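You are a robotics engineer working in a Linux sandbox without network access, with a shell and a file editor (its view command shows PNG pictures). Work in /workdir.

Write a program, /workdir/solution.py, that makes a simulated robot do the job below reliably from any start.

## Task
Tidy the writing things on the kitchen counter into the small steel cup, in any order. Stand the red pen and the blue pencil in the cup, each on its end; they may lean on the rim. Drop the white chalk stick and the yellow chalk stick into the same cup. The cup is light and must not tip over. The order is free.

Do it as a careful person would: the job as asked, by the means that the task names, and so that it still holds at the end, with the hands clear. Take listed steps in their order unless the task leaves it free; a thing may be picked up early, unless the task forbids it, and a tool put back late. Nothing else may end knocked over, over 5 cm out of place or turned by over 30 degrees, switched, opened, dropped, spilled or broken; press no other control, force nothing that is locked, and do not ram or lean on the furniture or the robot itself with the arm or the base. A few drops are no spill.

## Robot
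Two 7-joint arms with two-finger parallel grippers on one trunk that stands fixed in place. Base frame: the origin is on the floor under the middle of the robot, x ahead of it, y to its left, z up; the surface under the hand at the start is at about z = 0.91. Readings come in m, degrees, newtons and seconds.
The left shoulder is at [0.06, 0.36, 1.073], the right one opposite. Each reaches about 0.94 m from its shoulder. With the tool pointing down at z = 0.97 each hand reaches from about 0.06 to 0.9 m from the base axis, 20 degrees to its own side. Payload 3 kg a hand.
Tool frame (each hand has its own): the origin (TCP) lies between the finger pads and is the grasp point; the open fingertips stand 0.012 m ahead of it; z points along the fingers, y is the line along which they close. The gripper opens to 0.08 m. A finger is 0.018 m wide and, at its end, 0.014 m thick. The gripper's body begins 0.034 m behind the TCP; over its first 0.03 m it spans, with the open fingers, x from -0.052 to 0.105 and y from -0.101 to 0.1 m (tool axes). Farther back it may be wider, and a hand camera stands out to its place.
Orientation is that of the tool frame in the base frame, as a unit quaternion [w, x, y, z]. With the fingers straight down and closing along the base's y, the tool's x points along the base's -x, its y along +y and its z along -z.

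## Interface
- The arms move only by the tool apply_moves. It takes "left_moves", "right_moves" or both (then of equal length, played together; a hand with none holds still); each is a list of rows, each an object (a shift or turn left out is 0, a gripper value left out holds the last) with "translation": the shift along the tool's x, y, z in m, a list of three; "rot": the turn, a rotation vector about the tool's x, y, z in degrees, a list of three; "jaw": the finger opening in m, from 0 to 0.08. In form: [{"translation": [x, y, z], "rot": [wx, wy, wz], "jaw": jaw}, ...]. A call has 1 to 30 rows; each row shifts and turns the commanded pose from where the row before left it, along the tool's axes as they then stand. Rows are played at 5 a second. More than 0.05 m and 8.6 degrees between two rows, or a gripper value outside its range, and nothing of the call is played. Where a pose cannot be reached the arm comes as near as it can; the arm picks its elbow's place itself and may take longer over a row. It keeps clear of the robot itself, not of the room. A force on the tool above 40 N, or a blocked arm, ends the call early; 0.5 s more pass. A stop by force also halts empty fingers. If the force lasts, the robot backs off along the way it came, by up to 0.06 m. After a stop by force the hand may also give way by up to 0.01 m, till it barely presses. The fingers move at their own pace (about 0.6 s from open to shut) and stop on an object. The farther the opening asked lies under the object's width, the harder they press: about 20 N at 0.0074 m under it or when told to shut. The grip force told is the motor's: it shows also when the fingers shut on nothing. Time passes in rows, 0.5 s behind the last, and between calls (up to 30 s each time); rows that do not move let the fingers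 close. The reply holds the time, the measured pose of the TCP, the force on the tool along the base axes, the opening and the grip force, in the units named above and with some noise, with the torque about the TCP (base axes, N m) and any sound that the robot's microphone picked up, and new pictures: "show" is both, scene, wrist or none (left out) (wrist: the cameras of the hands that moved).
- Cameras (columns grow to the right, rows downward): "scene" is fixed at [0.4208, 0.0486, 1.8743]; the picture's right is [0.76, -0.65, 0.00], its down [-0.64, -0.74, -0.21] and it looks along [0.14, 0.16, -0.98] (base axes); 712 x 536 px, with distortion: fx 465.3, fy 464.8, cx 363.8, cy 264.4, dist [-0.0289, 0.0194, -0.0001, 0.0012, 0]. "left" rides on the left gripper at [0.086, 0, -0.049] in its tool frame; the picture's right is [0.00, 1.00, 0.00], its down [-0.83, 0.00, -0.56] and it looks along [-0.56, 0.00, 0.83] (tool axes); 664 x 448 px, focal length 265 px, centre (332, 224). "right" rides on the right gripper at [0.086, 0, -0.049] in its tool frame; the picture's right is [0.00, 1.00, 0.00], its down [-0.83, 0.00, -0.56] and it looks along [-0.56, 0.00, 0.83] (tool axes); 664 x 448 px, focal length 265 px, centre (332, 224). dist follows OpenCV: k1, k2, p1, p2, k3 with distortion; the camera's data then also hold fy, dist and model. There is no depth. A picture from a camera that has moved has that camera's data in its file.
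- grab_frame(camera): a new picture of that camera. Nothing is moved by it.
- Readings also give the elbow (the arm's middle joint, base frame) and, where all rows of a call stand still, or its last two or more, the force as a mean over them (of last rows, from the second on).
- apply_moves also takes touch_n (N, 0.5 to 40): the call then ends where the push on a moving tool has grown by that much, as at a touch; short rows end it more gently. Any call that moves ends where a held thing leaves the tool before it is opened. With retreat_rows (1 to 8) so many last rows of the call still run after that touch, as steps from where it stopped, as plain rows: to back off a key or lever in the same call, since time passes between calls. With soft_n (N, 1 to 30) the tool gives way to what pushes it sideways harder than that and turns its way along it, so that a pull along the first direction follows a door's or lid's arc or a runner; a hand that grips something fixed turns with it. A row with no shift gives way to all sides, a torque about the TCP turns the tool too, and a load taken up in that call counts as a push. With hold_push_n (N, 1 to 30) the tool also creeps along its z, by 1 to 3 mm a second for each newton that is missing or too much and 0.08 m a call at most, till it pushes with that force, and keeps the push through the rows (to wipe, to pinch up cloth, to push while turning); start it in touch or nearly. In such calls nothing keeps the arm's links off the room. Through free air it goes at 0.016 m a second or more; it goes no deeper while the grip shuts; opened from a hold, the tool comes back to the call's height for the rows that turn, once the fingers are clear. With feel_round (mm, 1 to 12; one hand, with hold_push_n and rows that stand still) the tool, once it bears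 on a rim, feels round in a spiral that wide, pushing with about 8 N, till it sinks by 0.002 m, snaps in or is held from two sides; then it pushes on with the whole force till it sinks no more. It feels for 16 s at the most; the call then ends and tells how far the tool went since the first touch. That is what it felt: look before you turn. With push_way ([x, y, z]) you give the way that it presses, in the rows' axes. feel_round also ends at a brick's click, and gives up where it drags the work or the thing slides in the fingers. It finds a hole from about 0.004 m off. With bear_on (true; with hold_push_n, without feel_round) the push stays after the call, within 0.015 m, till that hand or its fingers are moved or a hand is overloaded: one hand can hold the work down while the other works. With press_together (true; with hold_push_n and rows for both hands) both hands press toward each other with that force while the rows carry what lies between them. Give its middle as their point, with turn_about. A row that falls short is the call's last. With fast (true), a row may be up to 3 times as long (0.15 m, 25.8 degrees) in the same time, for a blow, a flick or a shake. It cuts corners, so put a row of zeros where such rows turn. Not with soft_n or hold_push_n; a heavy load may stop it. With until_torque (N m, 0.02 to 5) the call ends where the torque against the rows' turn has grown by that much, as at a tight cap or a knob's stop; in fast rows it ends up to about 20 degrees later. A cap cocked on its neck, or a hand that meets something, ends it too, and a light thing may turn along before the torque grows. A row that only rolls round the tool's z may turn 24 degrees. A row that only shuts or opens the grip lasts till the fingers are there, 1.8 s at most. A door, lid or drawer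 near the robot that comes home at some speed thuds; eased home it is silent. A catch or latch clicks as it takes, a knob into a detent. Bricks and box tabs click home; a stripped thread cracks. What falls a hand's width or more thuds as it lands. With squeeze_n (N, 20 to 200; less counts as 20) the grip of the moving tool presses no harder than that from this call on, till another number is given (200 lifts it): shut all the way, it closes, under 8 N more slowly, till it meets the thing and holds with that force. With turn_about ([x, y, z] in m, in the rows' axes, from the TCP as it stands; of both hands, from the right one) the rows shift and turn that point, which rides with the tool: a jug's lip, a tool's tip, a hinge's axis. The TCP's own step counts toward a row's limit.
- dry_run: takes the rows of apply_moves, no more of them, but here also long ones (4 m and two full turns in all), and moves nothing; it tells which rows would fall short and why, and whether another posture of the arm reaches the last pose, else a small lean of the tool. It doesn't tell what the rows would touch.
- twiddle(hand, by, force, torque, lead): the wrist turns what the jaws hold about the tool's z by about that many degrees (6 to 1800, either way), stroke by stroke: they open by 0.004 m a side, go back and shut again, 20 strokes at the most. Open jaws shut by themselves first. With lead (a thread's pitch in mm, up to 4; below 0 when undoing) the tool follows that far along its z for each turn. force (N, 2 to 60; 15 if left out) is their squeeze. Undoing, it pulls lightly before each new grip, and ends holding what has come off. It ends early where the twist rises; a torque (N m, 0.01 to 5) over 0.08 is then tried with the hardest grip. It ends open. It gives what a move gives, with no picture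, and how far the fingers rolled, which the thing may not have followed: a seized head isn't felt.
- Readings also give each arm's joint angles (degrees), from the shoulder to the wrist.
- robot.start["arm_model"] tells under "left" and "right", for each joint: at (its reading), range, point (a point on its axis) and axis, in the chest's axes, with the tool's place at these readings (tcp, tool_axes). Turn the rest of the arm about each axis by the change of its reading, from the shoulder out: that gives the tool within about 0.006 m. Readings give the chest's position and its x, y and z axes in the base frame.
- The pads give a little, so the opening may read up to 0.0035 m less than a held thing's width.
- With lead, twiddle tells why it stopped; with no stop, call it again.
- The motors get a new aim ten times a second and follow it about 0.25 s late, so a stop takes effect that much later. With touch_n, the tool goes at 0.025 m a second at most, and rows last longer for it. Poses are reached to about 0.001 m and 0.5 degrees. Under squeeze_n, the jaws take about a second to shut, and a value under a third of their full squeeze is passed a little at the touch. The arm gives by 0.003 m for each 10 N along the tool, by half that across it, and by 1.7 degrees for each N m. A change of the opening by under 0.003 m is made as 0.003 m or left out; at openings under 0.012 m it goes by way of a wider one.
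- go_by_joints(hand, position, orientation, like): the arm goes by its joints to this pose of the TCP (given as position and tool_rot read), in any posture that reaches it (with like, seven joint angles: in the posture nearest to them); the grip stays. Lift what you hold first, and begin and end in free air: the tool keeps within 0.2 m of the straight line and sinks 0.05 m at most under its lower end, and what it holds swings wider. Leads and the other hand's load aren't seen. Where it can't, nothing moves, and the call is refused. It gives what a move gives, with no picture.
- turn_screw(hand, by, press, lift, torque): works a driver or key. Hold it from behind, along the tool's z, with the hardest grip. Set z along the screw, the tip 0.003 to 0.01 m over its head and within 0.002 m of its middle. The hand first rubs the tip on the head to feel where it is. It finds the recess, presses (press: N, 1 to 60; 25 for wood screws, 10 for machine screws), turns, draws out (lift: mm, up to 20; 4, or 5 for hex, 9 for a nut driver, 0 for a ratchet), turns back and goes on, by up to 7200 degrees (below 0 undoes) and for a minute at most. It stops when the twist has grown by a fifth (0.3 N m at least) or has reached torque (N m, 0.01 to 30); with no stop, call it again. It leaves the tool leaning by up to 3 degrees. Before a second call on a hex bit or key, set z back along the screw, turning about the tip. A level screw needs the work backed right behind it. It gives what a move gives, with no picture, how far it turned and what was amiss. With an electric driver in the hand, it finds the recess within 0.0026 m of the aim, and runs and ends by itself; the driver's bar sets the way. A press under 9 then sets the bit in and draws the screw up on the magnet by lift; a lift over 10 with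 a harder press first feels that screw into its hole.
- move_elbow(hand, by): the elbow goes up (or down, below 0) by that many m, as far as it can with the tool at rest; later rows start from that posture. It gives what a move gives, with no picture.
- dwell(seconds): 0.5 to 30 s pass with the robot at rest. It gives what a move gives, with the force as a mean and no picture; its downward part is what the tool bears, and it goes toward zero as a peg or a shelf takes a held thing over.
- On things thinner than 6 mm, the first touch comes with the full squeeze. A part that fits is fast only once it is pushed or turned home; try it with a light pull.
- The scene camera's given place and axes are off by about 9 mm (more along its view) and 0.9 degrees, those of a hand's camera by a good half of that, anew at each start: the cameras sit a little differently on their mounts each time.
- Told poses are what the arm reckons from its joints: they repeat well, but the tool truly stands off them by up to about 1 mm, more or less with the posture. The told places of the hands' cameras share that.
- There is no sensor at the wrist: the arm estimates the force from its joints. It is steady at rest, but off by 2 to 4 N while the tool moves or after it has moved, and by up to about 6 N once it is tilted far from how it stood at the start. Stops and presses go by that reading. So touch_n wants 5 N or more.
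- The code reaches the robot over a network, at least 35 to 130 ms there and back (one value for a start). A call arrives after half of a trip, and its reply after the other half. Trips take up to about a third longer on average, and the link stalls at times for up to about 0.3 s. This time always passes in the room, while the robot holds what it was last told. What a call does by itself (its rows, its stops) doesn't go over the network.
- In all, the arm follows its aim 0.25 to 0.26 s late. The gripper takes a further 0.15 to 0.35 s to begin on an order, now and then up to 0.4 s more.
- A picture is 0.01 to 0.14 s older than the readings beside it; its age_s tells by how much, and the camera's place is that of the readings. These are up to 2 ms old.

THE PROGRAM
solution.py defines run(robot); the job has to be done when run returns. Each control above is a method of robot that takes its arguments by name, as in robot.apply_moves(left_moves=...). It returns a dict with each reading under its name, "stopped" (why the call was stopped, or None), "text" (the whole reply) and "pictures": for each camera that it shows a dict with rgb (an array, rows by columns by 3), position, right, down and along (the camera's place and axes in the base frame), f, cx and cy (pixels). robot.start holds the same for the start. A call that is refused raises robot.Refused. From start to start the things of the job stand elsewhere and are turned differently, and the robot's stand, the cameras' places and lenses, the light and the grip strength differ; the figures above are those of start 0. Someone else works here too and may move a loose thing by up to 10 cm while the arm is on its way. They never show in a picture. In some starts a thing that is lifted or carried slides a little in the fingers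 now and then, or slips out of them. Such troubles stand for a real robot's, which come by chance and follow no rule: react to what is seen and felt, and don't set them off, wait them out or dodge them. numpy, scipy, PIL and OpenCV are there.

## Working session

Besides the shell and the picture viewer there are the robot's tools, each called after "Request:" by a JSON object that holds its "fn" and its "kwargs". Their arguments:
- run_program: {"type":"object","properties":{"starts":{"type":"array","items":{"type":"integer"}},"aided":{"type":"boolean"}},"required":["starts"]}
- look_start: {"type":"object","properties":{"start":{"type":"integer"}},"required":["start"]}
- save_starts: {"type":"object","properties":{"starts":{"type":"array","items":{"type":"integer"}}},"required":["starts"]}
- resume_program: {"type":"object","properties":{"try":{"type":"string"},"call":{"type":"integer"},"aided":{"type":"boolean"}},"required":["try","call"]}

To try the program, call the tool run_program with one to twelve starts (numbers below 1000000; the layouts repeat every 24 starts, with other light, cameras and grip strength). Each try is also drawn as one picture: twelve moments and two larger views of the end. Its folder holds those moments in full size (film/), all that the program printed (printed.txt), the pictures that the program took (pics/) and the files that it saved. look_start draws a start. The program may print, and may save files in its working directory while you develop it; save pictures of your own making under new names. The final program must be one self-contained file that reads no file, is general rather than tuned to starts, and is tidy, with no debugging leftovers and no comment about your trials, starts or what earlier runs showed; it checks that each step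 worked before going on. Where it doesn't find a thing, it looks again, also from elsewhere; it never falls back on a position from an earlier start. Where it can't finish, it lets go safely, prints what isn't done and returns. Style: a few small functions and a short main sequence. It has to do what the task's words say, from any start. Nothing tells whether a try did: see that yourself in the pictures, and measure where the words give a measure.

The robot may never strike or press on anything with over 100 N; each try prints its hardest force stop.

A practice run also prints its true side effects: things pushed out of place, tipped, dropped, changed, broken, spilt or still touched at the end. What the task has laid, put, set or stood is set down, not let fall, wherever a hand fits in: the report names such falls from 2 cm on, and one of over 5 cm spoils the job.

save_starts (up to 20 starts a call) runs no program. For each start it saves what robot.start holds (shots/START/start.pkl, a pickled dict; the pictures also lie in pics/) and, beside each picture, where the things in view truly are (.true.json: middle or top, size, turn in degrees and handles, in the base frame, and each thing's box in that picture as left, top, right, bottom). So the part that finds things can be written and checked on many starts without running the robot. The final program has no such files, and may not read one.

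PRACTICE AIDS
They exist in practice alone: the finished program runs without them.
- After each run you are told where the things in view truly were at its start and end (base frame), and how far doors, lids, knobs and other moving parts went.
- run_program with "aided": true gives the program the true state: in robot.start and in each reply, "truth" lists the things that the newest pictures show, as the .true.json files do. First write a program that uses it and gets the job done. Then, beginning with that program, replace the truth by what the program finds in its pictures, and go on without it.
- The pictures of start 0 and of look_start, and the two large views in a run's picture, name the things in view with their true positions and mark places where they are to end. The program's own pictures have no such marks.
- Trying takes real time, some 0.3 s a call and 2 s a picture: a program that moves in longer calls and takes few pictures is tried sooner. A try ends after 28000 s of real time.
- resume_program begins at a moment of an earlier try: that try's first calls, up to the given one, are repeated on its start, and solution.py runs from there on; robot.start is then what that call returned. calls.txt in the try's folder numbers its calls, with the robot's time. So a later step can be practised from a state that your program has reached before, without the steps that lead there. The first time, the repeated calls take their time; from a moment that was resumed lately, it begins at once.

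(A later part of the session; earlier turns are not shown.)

```bash
cd /workdir; python3 -c "
import json,pickle
for s in range(40):
    d=pickle.load(open(f'shots/{s}/start.pkl','rb'))
    th={}
    for c in ['scene','right','left']:
        for t in json.load(open(f'shots/{s}/pics/000_{c}.true.json'))['things']:
            k=(t['name'],tuple(t.get('centre',t.get('top'))))
            th.setdefault(k,[t,''])[1]+=c[0] if 'box' in t else '-'
    print('==',s,d['left_position'],d['right_position'],d['left_tool_rot'],d['right_tool_rot'],d['pictures']['scene']['position'],d['chest position'])
    if s<26:
      for k,(t,c) in sorted(th.items()):
        print('   ',k[0],k[1],t['size'],t['yaw'],t.get('tilt'),t.get('foot_top_z'),c)
"; python3 -c "import scipy,cv2,numpy,PIL;print(scipy.__version__,cv2.__version__,numpy.__version__,PIL.__version__)"; python3 -c "import matplotlib; print('mpl')"; python3 -c "import mujoco"
```

```text
== 0 [0.427, 0.4271, 1.2227] [0.5552, -0.0231, 1.2595] [0.0, 0.0, 1.0, 0.0] [0.0, 0.0, 1.0, 0.0] [0.4208 0.0486 1.8743] [-0.0001, 0.0, 1.0731]
    chalk stick (0.485, 0.078, 0.915) [0.011, 0.075, 0.01] -40.0 0 [0.91, 0.92] srl
    chalk stick (0.616, 0.461, 0.915) [0.011, 0.075, 0.01] -157.0 0 [0.91, 0.92] srl
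    grinder cup (0.761, 0.159, 0.914) [0.051, 0.051] -144.0 None None ---
    grounds cup (0.761, 0.159, 0.948) [0.078, 0.074, 0.075] -144.0 0 [0.91, 0.985] srl
    pen (0.614, 0.317, 0.915) [0.142, 0.012, 0.01] 5.0 0 [0.91, 0.92] srl
    pencil (0.544, 0.148, 0.914) [0.172, 0.008, 0.008] 167.0 0 [0.91, 0.918] srl
    teaspoon (0.7, -0.131, 0.914) [0.025, 0.145, 0.008] -90.0 1 [0.909, 0.918] -rl
== 1 [0.558, 0.0461, 1.2678] [0.4328, -0.4304, 1.2899] [0.0, 0.0, 1.0, 0.0] [0.0, 0.0, 1.0, 0.0] [ 0.3993 -0.2518  1.9176] [-0.0001, 0.0, 1.0731]
    chalk stick (0.429, -0.315, 0.915) [0.011, 0.075, 0.01] 84.0 0 [0.91, 0.92] srl
    chalk stick (0.626, -0.108, 0.915) [0.011, 0.075, 0.01] -131.0 0 [0.91, 0.92] srl
    grinder cup (0.5, -0.027, 0.914) [0.051, 0.051] -77.0 None None ---
    grounds cup (0.5, -0.027, 0.948) [0.078, 0.074, 0.075] -77.0 0 [0.91, 0.985] srl
    pen (0.495, -0.205, 0.915) [0.142, 0.012, 0.01] 26.0 0 [0.91, 0.92] srl
    pencil (0.619, -0.379, 0.914) [0.172, 0.008, 0.008] 164.0 0 [0.91, 0.918] srl
    teaspoon (0.65, -0.451, 0.914) [0.025, 0.145, 0.008] -90.0 1 [0.909, 0.918] srl
== 2 [0.5171, 0.42, 1.231] [0.4846, -0.017, 1.2065] [0.0, 0.001, 1.0, 0.0] [0.0, 0.0, 1.0, 0.0] [0.7734 0.1924 1.9357] [-0.0002, -0.0, 1.073]
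    chalk stick (0.614, 0.5, 0.915) [0.011, 0.075, 0.01] -110.0 0 [0.91, 0.92] srl
    chalk stick (0.803, 0.13, 0.915) [0.011, 0.075, 0.01] -167.0 0 [0.91, 0.92] srl
    grinder cup (0.621, 0.233, 0.914) [0.051, 0.051] 144.0 None None ---
    grounds cup (0.621, 0.233, 0.948) [0.078, 0.074, 0.075] 144.0 0 [0.91, 0.985] srl
    pen (0.817, 0.393, 0.915) [0.142, 0.012, 0.01] -45.0 0 [0.91, 0.92] srl
    pencil (0.525, -0.031, 0.914) [0.172, 0.008, 0.008] 53.0 0 [0.91, 0.918] srl
    teaspoon (0.7, -0.054, 0.914) [0.025, 0.145, 0.008] -90.0 1 [0.909, 0.918] srl
== 3 [0.5306, 0.3631, 1.2056] [0.5274, -0.1565, 1.2979] [0.0, 0.0, 1.0, 0.0] [0.0, 0.001, 1.0, 0.0] [ 0.6422 -0.0893  2.0301] [-0.0001, -0.0, 1.073]
    chalk stick (0.527, -0.106, 0.915) [0.011, 0.075, 0.01] 165.0 0 [0.91, 0.92] sr-
    chalk stick (0.576, 0.22, 0.915) [0.011, 0.075, 0.01] 148.0 0 [0.91, 0.92] srl
    grinder cup (0.732, 0.15, 0.914) [0.051, 0.051] -136.0 None None ---
    grounds cup (0.732, 0.15, 0.948) [0.078, 0.074, 0.075] -136.0 0 [0.91, 0.985] srl
    pen (0.868, 0.343, 0.915) [0.142, 0.012, 0.01] 54.0 0 [0.91, 0.92] srl
    pencil (0.657, -0.304, 0.914) [0.172, 0.008, 0.008] -82.0 0 [0.91, 0.918] sr-
== 4 [0.5177, 0.1825, 1.2337] [0.5598, -0.2344, 1.2975] [0.0, 0.0, 1.0, 0.0] [-0.001, 0.0, 1.0, 0.0] [0.727  0.2218 1.8462] [-0.0001, 0.0001, 1.073]
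    chalk stick (0.627, -0.076, 0.915) [0.011, 0.075, 0.01] 108.0 0 [0.91, 0.92] srl
    chalk stick (0.79, -0.194, 0.915) [0.011, 0.075, 0.01] -45.0 0 [0.91, 0.92] srl
    grinder cup (0.847, 0.008, 0.914) [0.051, 0.051] -127.0 None None ---
    grounds cup (0.847, 0.008, 0.948) [0.078, 0.074, 0.075] -127.0 0 [0.91, 0.985] srl
    pen (0.665, 0.2, 0.915) [0.142, 0.012, 0.01] 65.0 0 [0.91, 0.92] srl
    pencil (0.64, -0.233, 0.914) [0.172, 0.008, 0.008] -129.0 0 [0.91, 0.918] srl
== 5 [0.4739, 0.1026, 1.3007] [0.4506, -0.2498, 1.2968] [0.001, 0.0, 1.0, -0.001] [-0.001, 0.0, 1.0, 0.0] [ 0.6888 -0.0328  1.9287] [-0.0, -0.0, 1.0729]
    chalk stick (0.495, -0.176, 0.915) [0.011, 0.075, 0.01] 104.0 0 [0.91, 0.92] srl
    chalk stick (0.62, -0.064, 0.915) [0.011, 0.075, 0.01] 106.0 0 [0.91, 0.92] srl
    grinder cup (0.698, 0.132, 0.914) [0.051, 0.051] -24.0 None None ---
    grounds cup (0.698, 0.132, 0.948) [0.078, 0.074, 0.075] -24.0 0 [0.91, 0.985] srl
    pen (0.785, -0.035, 0.915) [0.142, 0.012, 0.01] -3.0 0 [0.91, 0.92] srl
    pencil (0.556, -0.456, 0.914) [0.172, 0.008, 0.008] -113.0 0 [0.91, 0.918] srl
== 6 [0.5178, 0.3366, 1.2943] [0.6194, -0.0946, 1.2212] [0.0, 0.001, 1.0, 0.0] [0.0, 0.001, 1.0, 0.0] [0.6793 0.1999 1.9066] [-0.0001, 0.0002, 1.0732]
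    chalk stick (0.51, 0.155, 0.915) [0.011, 0.075, 0.01] 57.0 0 [0.91, 0.92] srl
    chalk stick (0.78, 0.121, 0.915) [0.011, 0.075, 0.01] -154.0 0 [0.91, 0.92] srl
    grinder cup (0.742, -0.022, 0.914) [0.051, 0.051] -174.0 None None ---
    grounds cup (0.742, -0.022, 0.948) [0.078, 0.074, 0.075] -174.0 0 [0.91, 0.985] srl
    pen (0.625, 0.379, 0.915) [0.142, 0.012, 0.01] -64.0 0 [0.91, 0.92] srl
    pencil (0.568, 0.058, 0.914) [0.172, 0.008, 0.008] 3.0 0 [0.91, 0.918] srl
    teaspoon (0.65, -0.12, 0.914) [0.025, 0.145, 0.008] -90.0 1 [0.909, 0.918] srl
== 7 [0.336, 0.3934, 1.2592] [0.4855, 0.0062, 1.2529] [0.001, 0.0, 1.0, 0.0] [0.0, 0.001, 1.0, 0.0] [0.7524 0.2922 1.8556] [0.0, -0.0002, 1.0729]
    chalk stick (0.58, 0.176, 0.915) [0.011, 0.075, 0.01] 124.0 0 [0.91, 0.92] srl
    chalk stick (0.615, 0.428, 0.915) [0.011, 0.075, 0.01] 16.0 0 [0.91, 0.92] srl
    grinder cup (0.555, 0.327, 0.914) [0.051, 0.051] 88.0 None None ---
    grounds cup (0.555, 0.327, 0.948) [0.078, 0.074, 0.075] 88.0 0 [0.91, 0.985] srl
    pen (0.725, 0.297, 0.915) [0.142, 0.012, 0.01] -157.0 0 [0.91, 0.92] srl
    pencil (0.737, 0.0, 0.914) [0.172, 0.008, 0.008] 174.0 0 [0.91, 0.918] srl
    teaspoon (0.7, -0.113, 0.914) [0.025, 0.145, 0.008] -90.0 1 [0.909, 0.918] srl
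== 8 [0.4845, 0.1868, 1.256] [0.5754, -0.2754, 1.2305] [0.0, 0.0, 1.0, 0.0] [0.0, 0.001, 1.0, 0.0] [0.4808 0.1776 1.8828] [0.0001, 0.0001, 1.0731]
    chalk stick (0.626, -0.169, 0.915) [0.011, 0.075, 0.01] 33.0 0 [0.91, 0.92] srl
    chalk stick (0.63, -0.063, 0.915) [0.011, 0.075, 0.01] 18.0 0 [0.91, 0.92] srl
    grinder cup (0.82, 0.051, 0.914) [0.051, 0.051] -81.0 None None ---
    grounds cup (0.82, 0.051, 0.948) [0.078, 0.074, 0.075] -81.0 0 [0.91, 0.985] srl
    pen (0.624, 0.216, 0.915) [0.142, 0.012, 0.01] 24.0 0 [0.91, 0.92] s-l
    pencil (0.793, -0.212, 0.914) [0.172, 0.008, 0.008] 42.0 0 [0.91, 0.918] srl
    teaspoon (0.623, -0.3, 0.914) [0.025, 0.145, 0.008] -90.0 1 [0.909, 0.918] srl
== 9 [0.5961, 0.3278, 1.2602] [0.5176, -0.2028, 1.2285] [0.0, 0.0, 1.0, 0.0] [0.0, 0.0, 1.0, 0.0] [ 0.5915 -0.0973  1.8635] [-0.0001, 0.0001, 1.073]
    chalk stick (0.526, 0.014, 0.915) [0.011, 0.075, 0.01] -143.0 0 [0.91, 0.92] srl
    chalk stick (0.803, -0.082, 0.915) [0.011, 0.075, 0.01] 174.0 0 [0.91, 0.92] srl
    grinder cup (0.793, 0.099, 0.914) [0.051, 0.051] 174.0 None None ---
    grounds cup (0.793, 0.099, 0.948) [0.078, 0.074, 0.075] 174.0 0 [0.91, 0.985] srl
    pen (0.535, 0.267, 0.915) [0.142, 0.012, 0.01] 27.0 0 [0.91, 0.92] s-l
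    pencil (0.61, -0.118, 0.914) [0.172, 0.008, 0.008] -15.0 0 [0.91, 0.918] srl
    teaspoon (0.731, -0.25, 0.914) [0.025, 0.145, 0.008] -90.0 1 [0.909, 0.918] srl
== 10 [0.6354, 0.2055, 1.2184] [0.5494, -0.32, 1.221] [0.0, 0.0, 1.0, 0.001] [0.001, 0.0, 1.0, 0.0] [ 0.5681 -0.081   1.9021] [0.0, 0.0002, 1.073]
    chalk stick (0.519, -0.079, 0.915) [0.011, 0.075, 0.01] 142.0 0 [0.91, 0.92] srl
    chalk stick (0.657, -0.324, 0.915) [0.011, 0.075, 0.01] 135.0 0 [0.91, 0.92] sr-
    grinder cup (0.623, 0.022, 0.914) [0.051, 0.051] 158.0 None None ---
    grounds cup (0.623, 0.022, 0.948) [0.078, 0.074, 0.075] 158.0 0 [0.91, 0.985] srl
    pen (0.677, 0.179, 0.915) [0.142, 0.012, 0.01] -39.0 0 [0.91, 0.92] srl
    pencil (0.477, -0.262, 0.914) [0.172, 0.008, 0.008] -108.0 0 [0.91, 0.918] sr-
    teaspoon (0.7, -0.471, 0.914) [0.025, 0.145, 0.008] -90.0 1 [0.909, 0.918] sr-
== 11 [0.6101, 0.1654, 1.1994] [0.4601, -0.3698, 1.248] [0.0, 0.0, 1.0, 0.0] [0.0, 0.0, 1.0, 0.0] [ 0.5116 -0.2983  1.9366] [0.0002, -0.0001, 1.0731]
    chalk stick (0.528, -0.476, 0.915) [0.011, 0.075, 0.01] -74.0 0 [0.91, 0.92] sr-
    chalk stick (0.668, 0.108, 0.915) [0.011, 0.075, 0.01] -54.0 0 [0.91, 0.92] srl
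    grinder cup (0.766, -0.163, 0.914) [0.051, 0.051] 58.0 None None ---
    grounds cup (0.766, -0.163, 0.948) [0.078, 0.074, 0.075] 58.0 0 [0.91, 0.985] srl
    pen (0.55, 0.181, 0.915) [0.142, 0.012, 0.01] -156.0 0 [0.91, 0.92] s-l
    pencil (0.499, -0.209, 0.914) [0.172, 0.008, 0.008] 150.0 9 [0.909, 0.918] sr-
    teaspoon (0.7, -0.473, 0.914) [0.025, 0.145, 0.008] -90.0 1 [0.909, 0.918] sr-
== 12 [0.4795, 0.0724, 1.2809] [0.4569, -0.281, 1.2709] [0.0, 0.0, 1.0, 0.0] [0.0, 0.0, 1.0, 0.0] [ 0.6087 -0.1536  1.8709] [-0.0003, 0.0001, 1.0729]
    chalk stick (0.47, -0.283, 0.915) [0.011, 0.075, 0.01] -53.0 0 [0.91, 0.92] srl
    chalk stick (0.75, -0.18, 0.915) [0.011, 0.075, 0.01] -15.0 0 [0.91, 0.92] srl
    grinder cup (0.782, -0.07, 0.914) [0.051, 0.051] 134.0 None None ---
    grounds cup (0.782, -0.07, 0.948) [0.078, 0.074, 0.075] 134.0 0 [0.91, 0.985] srl
    pen (0.615, 0.051, 0.915) [0.142, 0.012, 0.01] -125.0 0 [0.91, 0.92] srl
    pencil (0.58, -0.203, 0.914) [0.172, 0.008, 0.008] -131.0 0 [0.91, 0.918] srl
== 13 [0.6426, 0.1714, 1.2307] [0.4433, -0.3665, 1.2044] [0.0, 0.0, 1.0, 0.0] [0.0, 0.0, 1.0, 0.001] [ 0.7625 -0.3908  1.9551] [-0.0003, 0.0002, 1.0731]
    chalk stick (0.55, 0.115, 0.915) [0.011, 0.075, 0.01] 118.0 0 [0.91, 0.92] srl
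    chalk stick (0.598, -0.072, 0.915) [0.011, 0.075, 0.01] -179.0 0 [0.91, 0.92] srl
    grinder cup (0.764, -0.171, 0.914) [0.051, 0.051] 103.0 None None ---
    grounds cup (0.764, -0.171, 0.948) [0.078, 0.074, 0.075] 103.0 0 [0.91, 0.985] srl
    pen (0.726, 0.07, 0.915) [0.142, 0.012, 0.01] 64.0 0 [0.91, 0.92] srl
    pencil (0.711, -0.561, 0.914) [0.172, 0.008, 0.008] 155.0 0 [0.91, 0.918] sr-
    teaspoon (0.7, -0.45, 0.914) [0.025, 0.145, 0.008] -90.0 1 [0.909, 0.918] sr-
== 14 [0.4695, 0.3389, 1.2099] [0.4816, -0.0576, 1.2941] [0.0, 0.0, 1.0, 0.0] [0.0, 0.0, 1.0, 0.001] [0.5688 0.3289 1.9044] [0.0001, -0.0001, 1.0731]
    chalk stick (0.431, 0.097, 0.915) [0.011, 0.075, 0.01] -130.0 0 [0.91, 0.92] srl
    chalk stick (0.541, 0.278, 0.915) [0.011, 0.075, 0.01] -1.0 0 [0.91, 0.92] srl
    grinder cup (0.533, 0.14, 0.914) [0.051, 0.051] -54.0 None None ---
    grounds cup (0.533, 0.14, 0.948) [0.078, 0.074, 0.075] -54.0 0 [0.91, 0.985] srl
    pen (0.692, 0.145, 0.915) [0.142, 0.012, 0.01] -28.0 0 [0.91, 0.92] srl
    pencil (0.674, -0.166, 0.914) [0.172, 0.008, 0.008] -107.0 0 [0.91, 0.918] srl
== 15 [0.4855, 0.1752, 1.2804] [0.4961, -0.2159, 1.2284] [0.0, 0.001, 1.0, 0.0] [0.0, 0.0, 1.0, 0.0] [ 0.775  -0.1453  1.8466] [0.0001, -0.0, 1.0729]
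    chalk stick (0.594, -0.091, 0.915) [0.011, 0.075, 0.01] 113.0 0 [0.91, 0.92] srl
    chalk stick (0.666, 0.047, 0.915) [0.011, 0.075, 0.01] -23.0 0 [0.91, 0.92] srl
    grinder cup (0.773, -0.106, 0.914) [0.051, 0.051] -56.0 None None ---
    grounds cup (0.773, -0.106, 0.948) [0.078, 0.074, 0.075] -56.0 0 [0.91, 0.985] srl
    pen (0.755, 0.262, 0.915) [0.142, 0.012, 0.01] 129.0 0 [0.91, 0.92] srl
    pencil (0.563, -0.191, 0.914) [0.172, 0.008, 0.008] -38.0 0 [0.91, 0.918] srl
    teaspoon (0.66, -0.3, 0.914) [0.025, 0.145, 0.008] -90.0 1 [0.909, 0.918] srl
== 16 [0.4801, 0.0658, 1.3017] [0.4863, -0.3917, 1.2477] [0.001, 0.001, 1.0, 0.0] [0.001, 0.0, 1.0, 0.001] [0.7186 0.0863 2.0254] [0.0002, -0.0001, 1.0729]
    chalk stick (0.634, -0.214, 0.915) [0.011, 0.075, 0.01] -22.0 0 [0.91, 0.92] srl
    chalk stick (0.819, -0.123, 0.915) [0.011, 0.075, 0.01] 15.0 0 [0.91, 0.92] srl
    grinder cup (0.756, -0.356, 0.914) [0.051, 0.051] -73.0 None None ---
    grounds cup (0.756, -0.356, 0.948) [0.078, 0.074, 0.075] -73.0 0 [0.91, 0.985] srl
    pen (0.511, 0.196, 0.915) [0.142, 0.012, 0.01] -82.0 0 [0.91, 0.92] s-l
    pencil (0.532, -0.531, 0.914) [0.172, 0.008, 0.008] -57.0 9 [0.909, 0.918] sr-
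    teaspoon (0.7, -0.449, 0.914) [0.025, 0.145, 0.008] -90.0 1 [0.909, 0.918] srl
== 17 [0.5288, 0.2921, 1.2997] [0.5779, -0.1268, 1.2753] [0.0, 0.0, 1.0, 0.0] [0.0, 0.0, 1.0, 0.0] [0.5535 0.0834 1.9071] [0.0001, -0.0, 1.073]
    chalk stick (0.458, -0.081, 0.915) [0.011, 0.075, 0.01] -35.0 0 [0.91, 0.92] srl
    chalk stick (0.627, 0.244, 0.915) [0.011, 0.075, 0.01] 10.0 0 [0.91, 0.92] srl
    grinder cup (0.542, 0.198, 0.914) [0.051, 0.051] -88.0 None None ---
    grounds cup (0.542, 0.198, 0.948) [0.078, 0.074, 0.075] -88.0 0 [0.91, 0.985] srl
    pen (0.635, 0.066, 0.915) [0.142, 0.012, 0.01] -5.0 0 [0.91, 0.92] srl
    pencil (0.452, -0.213, 0.914) [0.172, 0.008, 0.008] 119.0 0 [0.91, 0.918] sr-
    teaspoon (0.597, -0.3, 0.914) [0.025, 0.145, 0.008] -90.0 1 [0.909, 0.918] -rl
== 18 [0.4955, 0.1357, 1.2739] [0.5724, -0.2776, 1.2466] [0.0, 0.0, 1.0, 0.0] [0.0, 0.0, 1.0, 0.0] [ 0.2222 -0.1001  1.8257] [-0.0001, 0.0001, 1.0732]
    chalk stick (0.472, -0.228, 0.915) [0.011, 0.075, 0.01] -95.0 0 [0.91, 0.92] srl
    chalk stick (0.478, 0.085, 0.915) [0.011, 0.075, 0.01] -86.0 0 [0.91, 0.92] srl
    grinder cup (0.788, -0.137, 0.914) [0.051, 0.051] 83.0 None None ---
    grounds cup (0.788, -0.137, 0.948) [0.078, 0.074, 0.075] 83.0 0 [0.91, 0.985] srl
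    pen (0.664, 0.079, 0.915) [0.142, 0.012, 0.01] 137.0 0 [0.91, 0.92] srl
    pencil (0.641, -0.071, 0.914) [0.172, 0.008, 0.008] -148.0 0 [0.91, 0.918] srl
    teaspoon (0.7, -0.334, 0.914) [0.025, 0.145, 0.008] -90.0 1 [0.909, 0.918] srl
== 19 [0.4652, 0.1374, 1.227] [0.5387, -0.2907, 1.2081] [0.001, 0.0, 1.0, 0.0] [0.001, -0.001, 1.0, -0.001] [ 0.6589 -0.2167  1.8889] [0.0001, 0.0002, 1.073]
    chalk stick (0.743, 0.039, 0.915) [0.011, 0.075, 0.01] -64.0 0 [0.91, 0.92] srl
    chalk stick (0.933, 0.055, 0.915) [0.011, 0.075, 0.01] -56.0 0 [0.91, 0.92] s-l
    grinder cup (0.903, -0.212, 0.914) [0.051, 0.051] -150.0 None None ---
    grounds cup (0.903, -0.212, 0.948) [0.078, 0.074, 0.075] -150.0 0 [0.91, 0.985] srl
    pen (0.707, -0.019, 0.915) [0.142, 0.012, 0.01] -175.0 0 [0.91, 0.92] srl
    pencil (0.659, -0.368, 0.914) [0.172, 0.008, 0.008] -167.0 0 [0.91, 0.918] srl
    teaspoon (0.817, -0.3, 0.914) [0.025, 0.145, 0.008] -90.0 1 [0.909, 0.918] srl
== 20 [0.5391, 0.2252, 1.283] [0.5477, -0.2187, 1.3056] [0.0, 0.0, 1.0, 0.0] [0.001, 0.0, 1.0, 0.0] [0.6981 0.0357 1.9322] [-0.0002, 0.0001, 1.073]
    chalk stick (0.674, -0.088, 0.915) [0.011, 0.075, 0.01] -25.0 0 [0.91, 0.92] srl
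    chalk stick (0.753, 0.004, 0.915) [0.011, 0.075, 0.01] -120.0 0 [0.91, 0.92] srl
    grinder cup (0.773, 0.193, 0.914) [0.051, 0.051] 102.0 None None ---
    grounds cup (0.773, 0.193, 0.948) [0.078, 0.074, 0.075] 102.0 0 [0.91, 0.985] srl
    pen (0.725, 0.275, 0.915) [0.142, 0.012, 0.01] 174.0 0 [0.91, 0.92] srl
    pencil (0.624, -0.26, 0.914) [0.172, 0.008, 0.008] -46.0 0 [0.91, 0.918] srl
== 21 [0.5649, 0.1827, 1.2749] [0.5486, -0.2911, 1.2547] [0.0, 0.0, 1.0, 0.0] [0.0, 0.0, 1.0, 0.0] [ 0.7237 -0.172   1.93  ] [-0.0001, -0.0, 1.0731]
    chalk stick (0.391, -0.058, 0.915) [0.011, 0.075, 0.01] 145.0 0 [0.91, 0.92] sr-
    chalk stick (0.496, 0.11, 0.915) [0.011, 0.075, 0.01] -49.0 0 [0.91, 0.92] srl
    grinder cup (0.863, -0.035, 0.914) [0.051, 0.051] 60.0 None None ---
    grounds cup (0.863, -0.035, 0.948) [0.078, 0.074, 0.075] 60.0 0 [0.91, 0.985] srl
    pen (0.396, 0.159, 0.915) [0.142, 0.012, 0.01] -97.0 0 [0.91, 0.92] s--
    pencil (0.484, -0.143, 0.914) [0.172, 0.008, 0.008] -114.0 0 [0.91, 0.918] srl
    teaspoon (0.6, -0.305, 0.914) [0.025, 0.145, 0.008] -90.0 1 [0.909, 0.918] srl
== 22 [0.4744, 0.2196, 1.2901] [0.6143, -0.2062, 1.2805] [0.0, 0.001, 1.0, -0.001] [0.0, 0.0, 1.0, 0.0] [0.667  0.0331 1.8895] [0.0001, 0.0001, 1.073]
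    chalk stick (0.727, -0.074, 0.915) [0.011, 0.075, 0.01] 117.0 0 [0.91, 0.92] srl
    chalk stick (0.774, -0.126, 0.915) [0.011, 0.075, 0.01] 92.0 0 [0.91, 0.92] srl
    grinder cup (0.777, 0.028, 0.914) [0.051, 0.051] 157.0 None None ---
    grounds cup (0.777, 0.028, 0.948) [0.078, 0.074, 0.075] 157.0 0 [0.91, 0.985] srl
    pen (0.563, 0.264, 0.915) [0.142, 0.012, 0.01] 40.0 0 [0.91, 0.92] s-l
    pencil (0.65, 0.04, 0.914) [0.172, 0.008, 0.008] -75.0 0 [0.91, 0.918] srl
    teaspoon (0.7, -0.237, 0.914) [0.025, 0.145, 0.008] -90.0 1 [0.909, 0.918] srl
== 23 [0.4804, 0.0688, 1.3047] [0.4357, -0.3548, 1.2641] [0.001, 0.0, 1.0, 0.0] [0.001, 0.0, 1.0, 0.0] [ 0.8389 -0.1452  1.9897] [-0.0001, 0.0002, 1.073]
    chalk stick (0.734, -0.317, 0.915) [0.011, 0.075, 0.01] 143.0 0 [0.91, 0.92] srl
    chalk stick (0.792, -0.092, 0.915) [0.011, 0.075, 0.01] 166.0 0 [0.91, 0.92] srl
    grinder cup (0.887, -0.23, 0.914) [0.051, 0.051] -157.0 None None ---
    grounds cup (0.887, -0.23, 0.948) [0.078, 0.074, 0.075] -157.0 0 [0.91, 0.985] srl
    pen (0.564, 0.153, 0.915) [0.142, 0.012, 0.01] -81.0 0 [0.91, 0.92] srl
    pencil (0.765, -0.459, 0.914) [0.172, 0.008, 0.008] -13.0 0 [0.91, 0.918] srl
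    teaspoon (0.7, -0.4, 0.914) [0.025, 0.145, 0.008] -90.0 1 [0.909, 0.918] srl
== 24 [0.3982, 0.3509, 1.2237] [0.4851, 0.0075, 1.2124] [-0.001, 0.0, 1.0, -0.001] [0.0, 0.0, 1.0, 0.0] [0.5099 0.3095 1.9018] [-0.0001, -0.0, 1.0731]
    chalk stick (0.485, 0.078, 0.915) [0.011, 0.075, 0.01] -40.0 0 [0.91, 0.92] srl
    chalk stick (0.616, 0.461, 0.915) [0.011, 0.075, 0.01] -157.0 0 [0.91, 0.92] srl
    grinder cup (0.761, 0.159, 0.914) [0.051, 0.051] -144.0 None None ---
    grounds cup (0.761, 0.159, 0.948) [0.078, 0.074, 0.075] -144.0 0 [0.91, 0.985] srl
    pen (0.614, 0.317, 0.915) [0.142, 0.012, 0.01] 5.0 0 [0.91, 0.92] srl
    pencil (0.544, 0.148, 0.914) [0.172, 0.008, 0.008] 167.0 0 [0.91, 0.918] srl
    teaspoon (0.7, -0.131, 0.914) [0.025, 0.145, 0.008] -90.0 1 [0.909, 0.918] srl
== 25 [0.5393, -0.0109, 1.2127] [0.5521, -0.4185, 1.2419] [0.0, 0.0, 1.0, 0.0] [0.0, 0.0, 1.0, 0.0] [ 0.3856 -0.1862  1.8899] [0.0, 0.0001, 1.0731]
    chalk stick (0.429, -0.315, 0.915) [0.011, 0.075, 0.01] 84.0 0 [0.91, 0.92] srl
    chalk stick (0.626, -0.108, 0.915) [0.011, 0.075, 0.01] -131.0 0 [0.91, 0.92] srl
    grinder cup (0.5, -0.027, 0.914) [0.051, 0.051] -77.0 None None ---
    grounds cup (0.5, -0.027, 0.948) [0.078, 0.074, 0.075] -77.0 0 [0.91, 0.985] srl
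    pen (0.495, -0.205, 0.915) [0.142, 0.012, 0.01] 26.0 0 [0.91, 0.92] srl
    pencil (0.619, -0.379, 0.914) [0.172, 0.008, 0.008] 164.0 0 [0.91, 0.918] srl
    teaspoon (0.65, -0.451, 0.914) [0.025, 0.145, 0.008] -90.0 1 [0.909, 0.918] srl
== 26 [0.4908, 0.3906, 1.2394] [0.4847, 0.0169, 1.3029] [0.001, 0.0, 1.0, 0.0] [0.0, 0.0, 1.0, 0.0] [0.6319 0.2482 1.9788] [0.0001, -0.0, 1.073]
== 27 [0.5342, 0.259, 1.2042] [0.4959, -0.1612, 1.1965] [0.0, 0.0, 1.0, 0.0] [0.0, 0.002, 1.0, 0.0] [ 0.8953 -0.1907  1.9275] [0.0001, 0.0001, 1.0731]
== 28 [0.4685, 0.1268, 1.2743] [0.4962, -0.2639, 1.2605] [0.0, 0.0, 1.0, 0.0] [0.0, 0.0, 1.0, 0.0] [ 0.8117 -0.0643  1.8504] [-0.0001, 0.0, 1.0728]
== 29 [0.5623, 0.1692, 1.3008] [0.6248, -0.2947, 1.2794] [0.001, 0.0, 1.0, 0.0] [0.0, 0.003, 1.0, 0.003] [ 0.2825 -0.2007  1.9098] [0.0002, -0.0001, 1.0728]
== 30 [0.4675, 0.2459, 1.2414] [0.5059, -0.0972, 1.2214] [0.0, 0.0, 1.0, 0.0] [0.0, 0.0, 1.0, 0.0] [0.6163 0.4148 1.8416] [-0.0001, 0.0001, 1.073]
== 31 [0.4614, 0.4298, 1.2946] [0.4848, 0.0189, 1.2479] [0.0, 0.0, 1.0, 0.0] [0.0, 0.0, 1.0, 0.0] [0.8528 0.3059 1.8506] [0.0001, -0.0, 1.073]
== 32 [0.5496, 0.2382, 1.2903] [0.6104, -0.2251, 1.245] [0.0, 0.0, 1.0, 0.0] [0.0, 0.0, 1.0, 0.0] [0.802  0.0855 1.9149] [0.0, -0.0002, 1.073]
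== 33 [0.6194, 0.2623, 1.2396] [0.5946, -0.145, 1.2518] [0.001, 0.0, 1.0, 0.0] [0.0, 0.0, 1.0, 0.0] [0.277  0.0506 1.8331] [-0.0, 0.0002, 1.0731]
== 34 [0.5514, 0.1233, 1.2765] [0.5289, -0.3571, 1.2345] [-0.002, -0.003, 1.0, -0.001] [0.0, 0.0, 1.0, 0.0] [ 0.6094 -0.0912  1.9183] [-0.0, -0.0001, 1.073]
== 35 [0.6082, 0.1851, 1.2205] [0.5625, -0.3448, 1.3038] [0.0, 0.0, 1.0, 0.0] [0.0, 0.0, 1.0, 0.0] [ 0.5439 -0.0396  1.9715] [-0.0, -0.0, 1.073]
== 36 [0.5783, 0.1465, 1.2424] [0.4504, -0.3011, 1.2248] [0.0, 0.0, 1.0, 0.0] [0.0, 0.0, 1.0, 0.0] [ 0.7461 -0.0757  1.84  ] [0.0001, -0.0, 1.073]
== 37 [0.5309, 0.0826, 1.2003] [0.4798, -0.3407, 1.2077] [0.0, 0.0, 1.0, 0.0] [0.0, -0.001, 1.0, 0.0] [ 0.4054 -0.2793  1.9778] [0.0, -0.0, 1.0731]
== 38 [0.5271, 0.3051, 1.2996] [0.4739, -0.1027, 1.2613] [0.0, 0.0, 1.0, -0.001] [-0.001, -0.003, 1.0, -0.002] [0.652  0.0788 1.9336] [-0.0, 0.0, 1.073]
== 39 [0.5085, 0.1503, 1.2329] [0.5829, -0.253, 1.202] [0.0, 0.0, 1.0, 0.0] [-0.001, 0.001, 1.0, -0.001] [ 0.71   -0.0801  1.8508] [0.0, 0.0, 1.073]
1.16.1 4.12.0 2.3.5 12.3.0Traceback (most recent call last):
  File "<string>", line 1, in <module>
    import matplotlib; print('mpl')
    ^^^^^^^^^^^^^^^^^
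ModuleNotFoundError: No module named 'matplotlib'
```

```bash
cd /workdir; mkdir -p dev/v; cat > dev/sheet.py <<'E'
import sys,pickle,cv2,numpy as np
def sheet(ims,cols,scale=1.0):
    h=max(i.shape[0] for i in ims); w=max(i.shape[1] for i in ims)
    rows=(len(ims)+cols-1)//cols
    S=np.zeros((rows*h,cols*w,3),np.uint8)
    for k,i in enumerate(ims):
        S[k//cols*h:k//cols*h+i.shape[0],k%cols*w:k%cols*w+i.shape[1]]=i
    return cv2.resize(S,None,fx=scale,fy=scale,interpolation=cv2.INTER_AREA if scale<1 else cv2.INTER_CUBIC)
if __name__=='__main__':
    cam=sys.argv[1]; a,b=int(sys.argv[2]),int(sys.argv[3])
    ims=[]
    for s in range(a,b):
        d=pickle.load(open(f'shots/{s}/start.pkl','rb'))
        im=np.ascontiguousarray(d['pictures'][cam]['rgb'][...,::-1])
        cv2.putText(im,str(s),(5,30),0,1,(0,255,0),2); ims.append(im)
    cv2.imwrite(f'dev/v/{cam}_{a}.png',sheet(ims,4,0.7))
E
python3 dev/sheet.py scene 0 12; python3 dev/sheet.py scene 12 24; python3 dev/sheet.py right 0 12;python3 dev/sheet.py left 0 12
```

```text
(no output)
```

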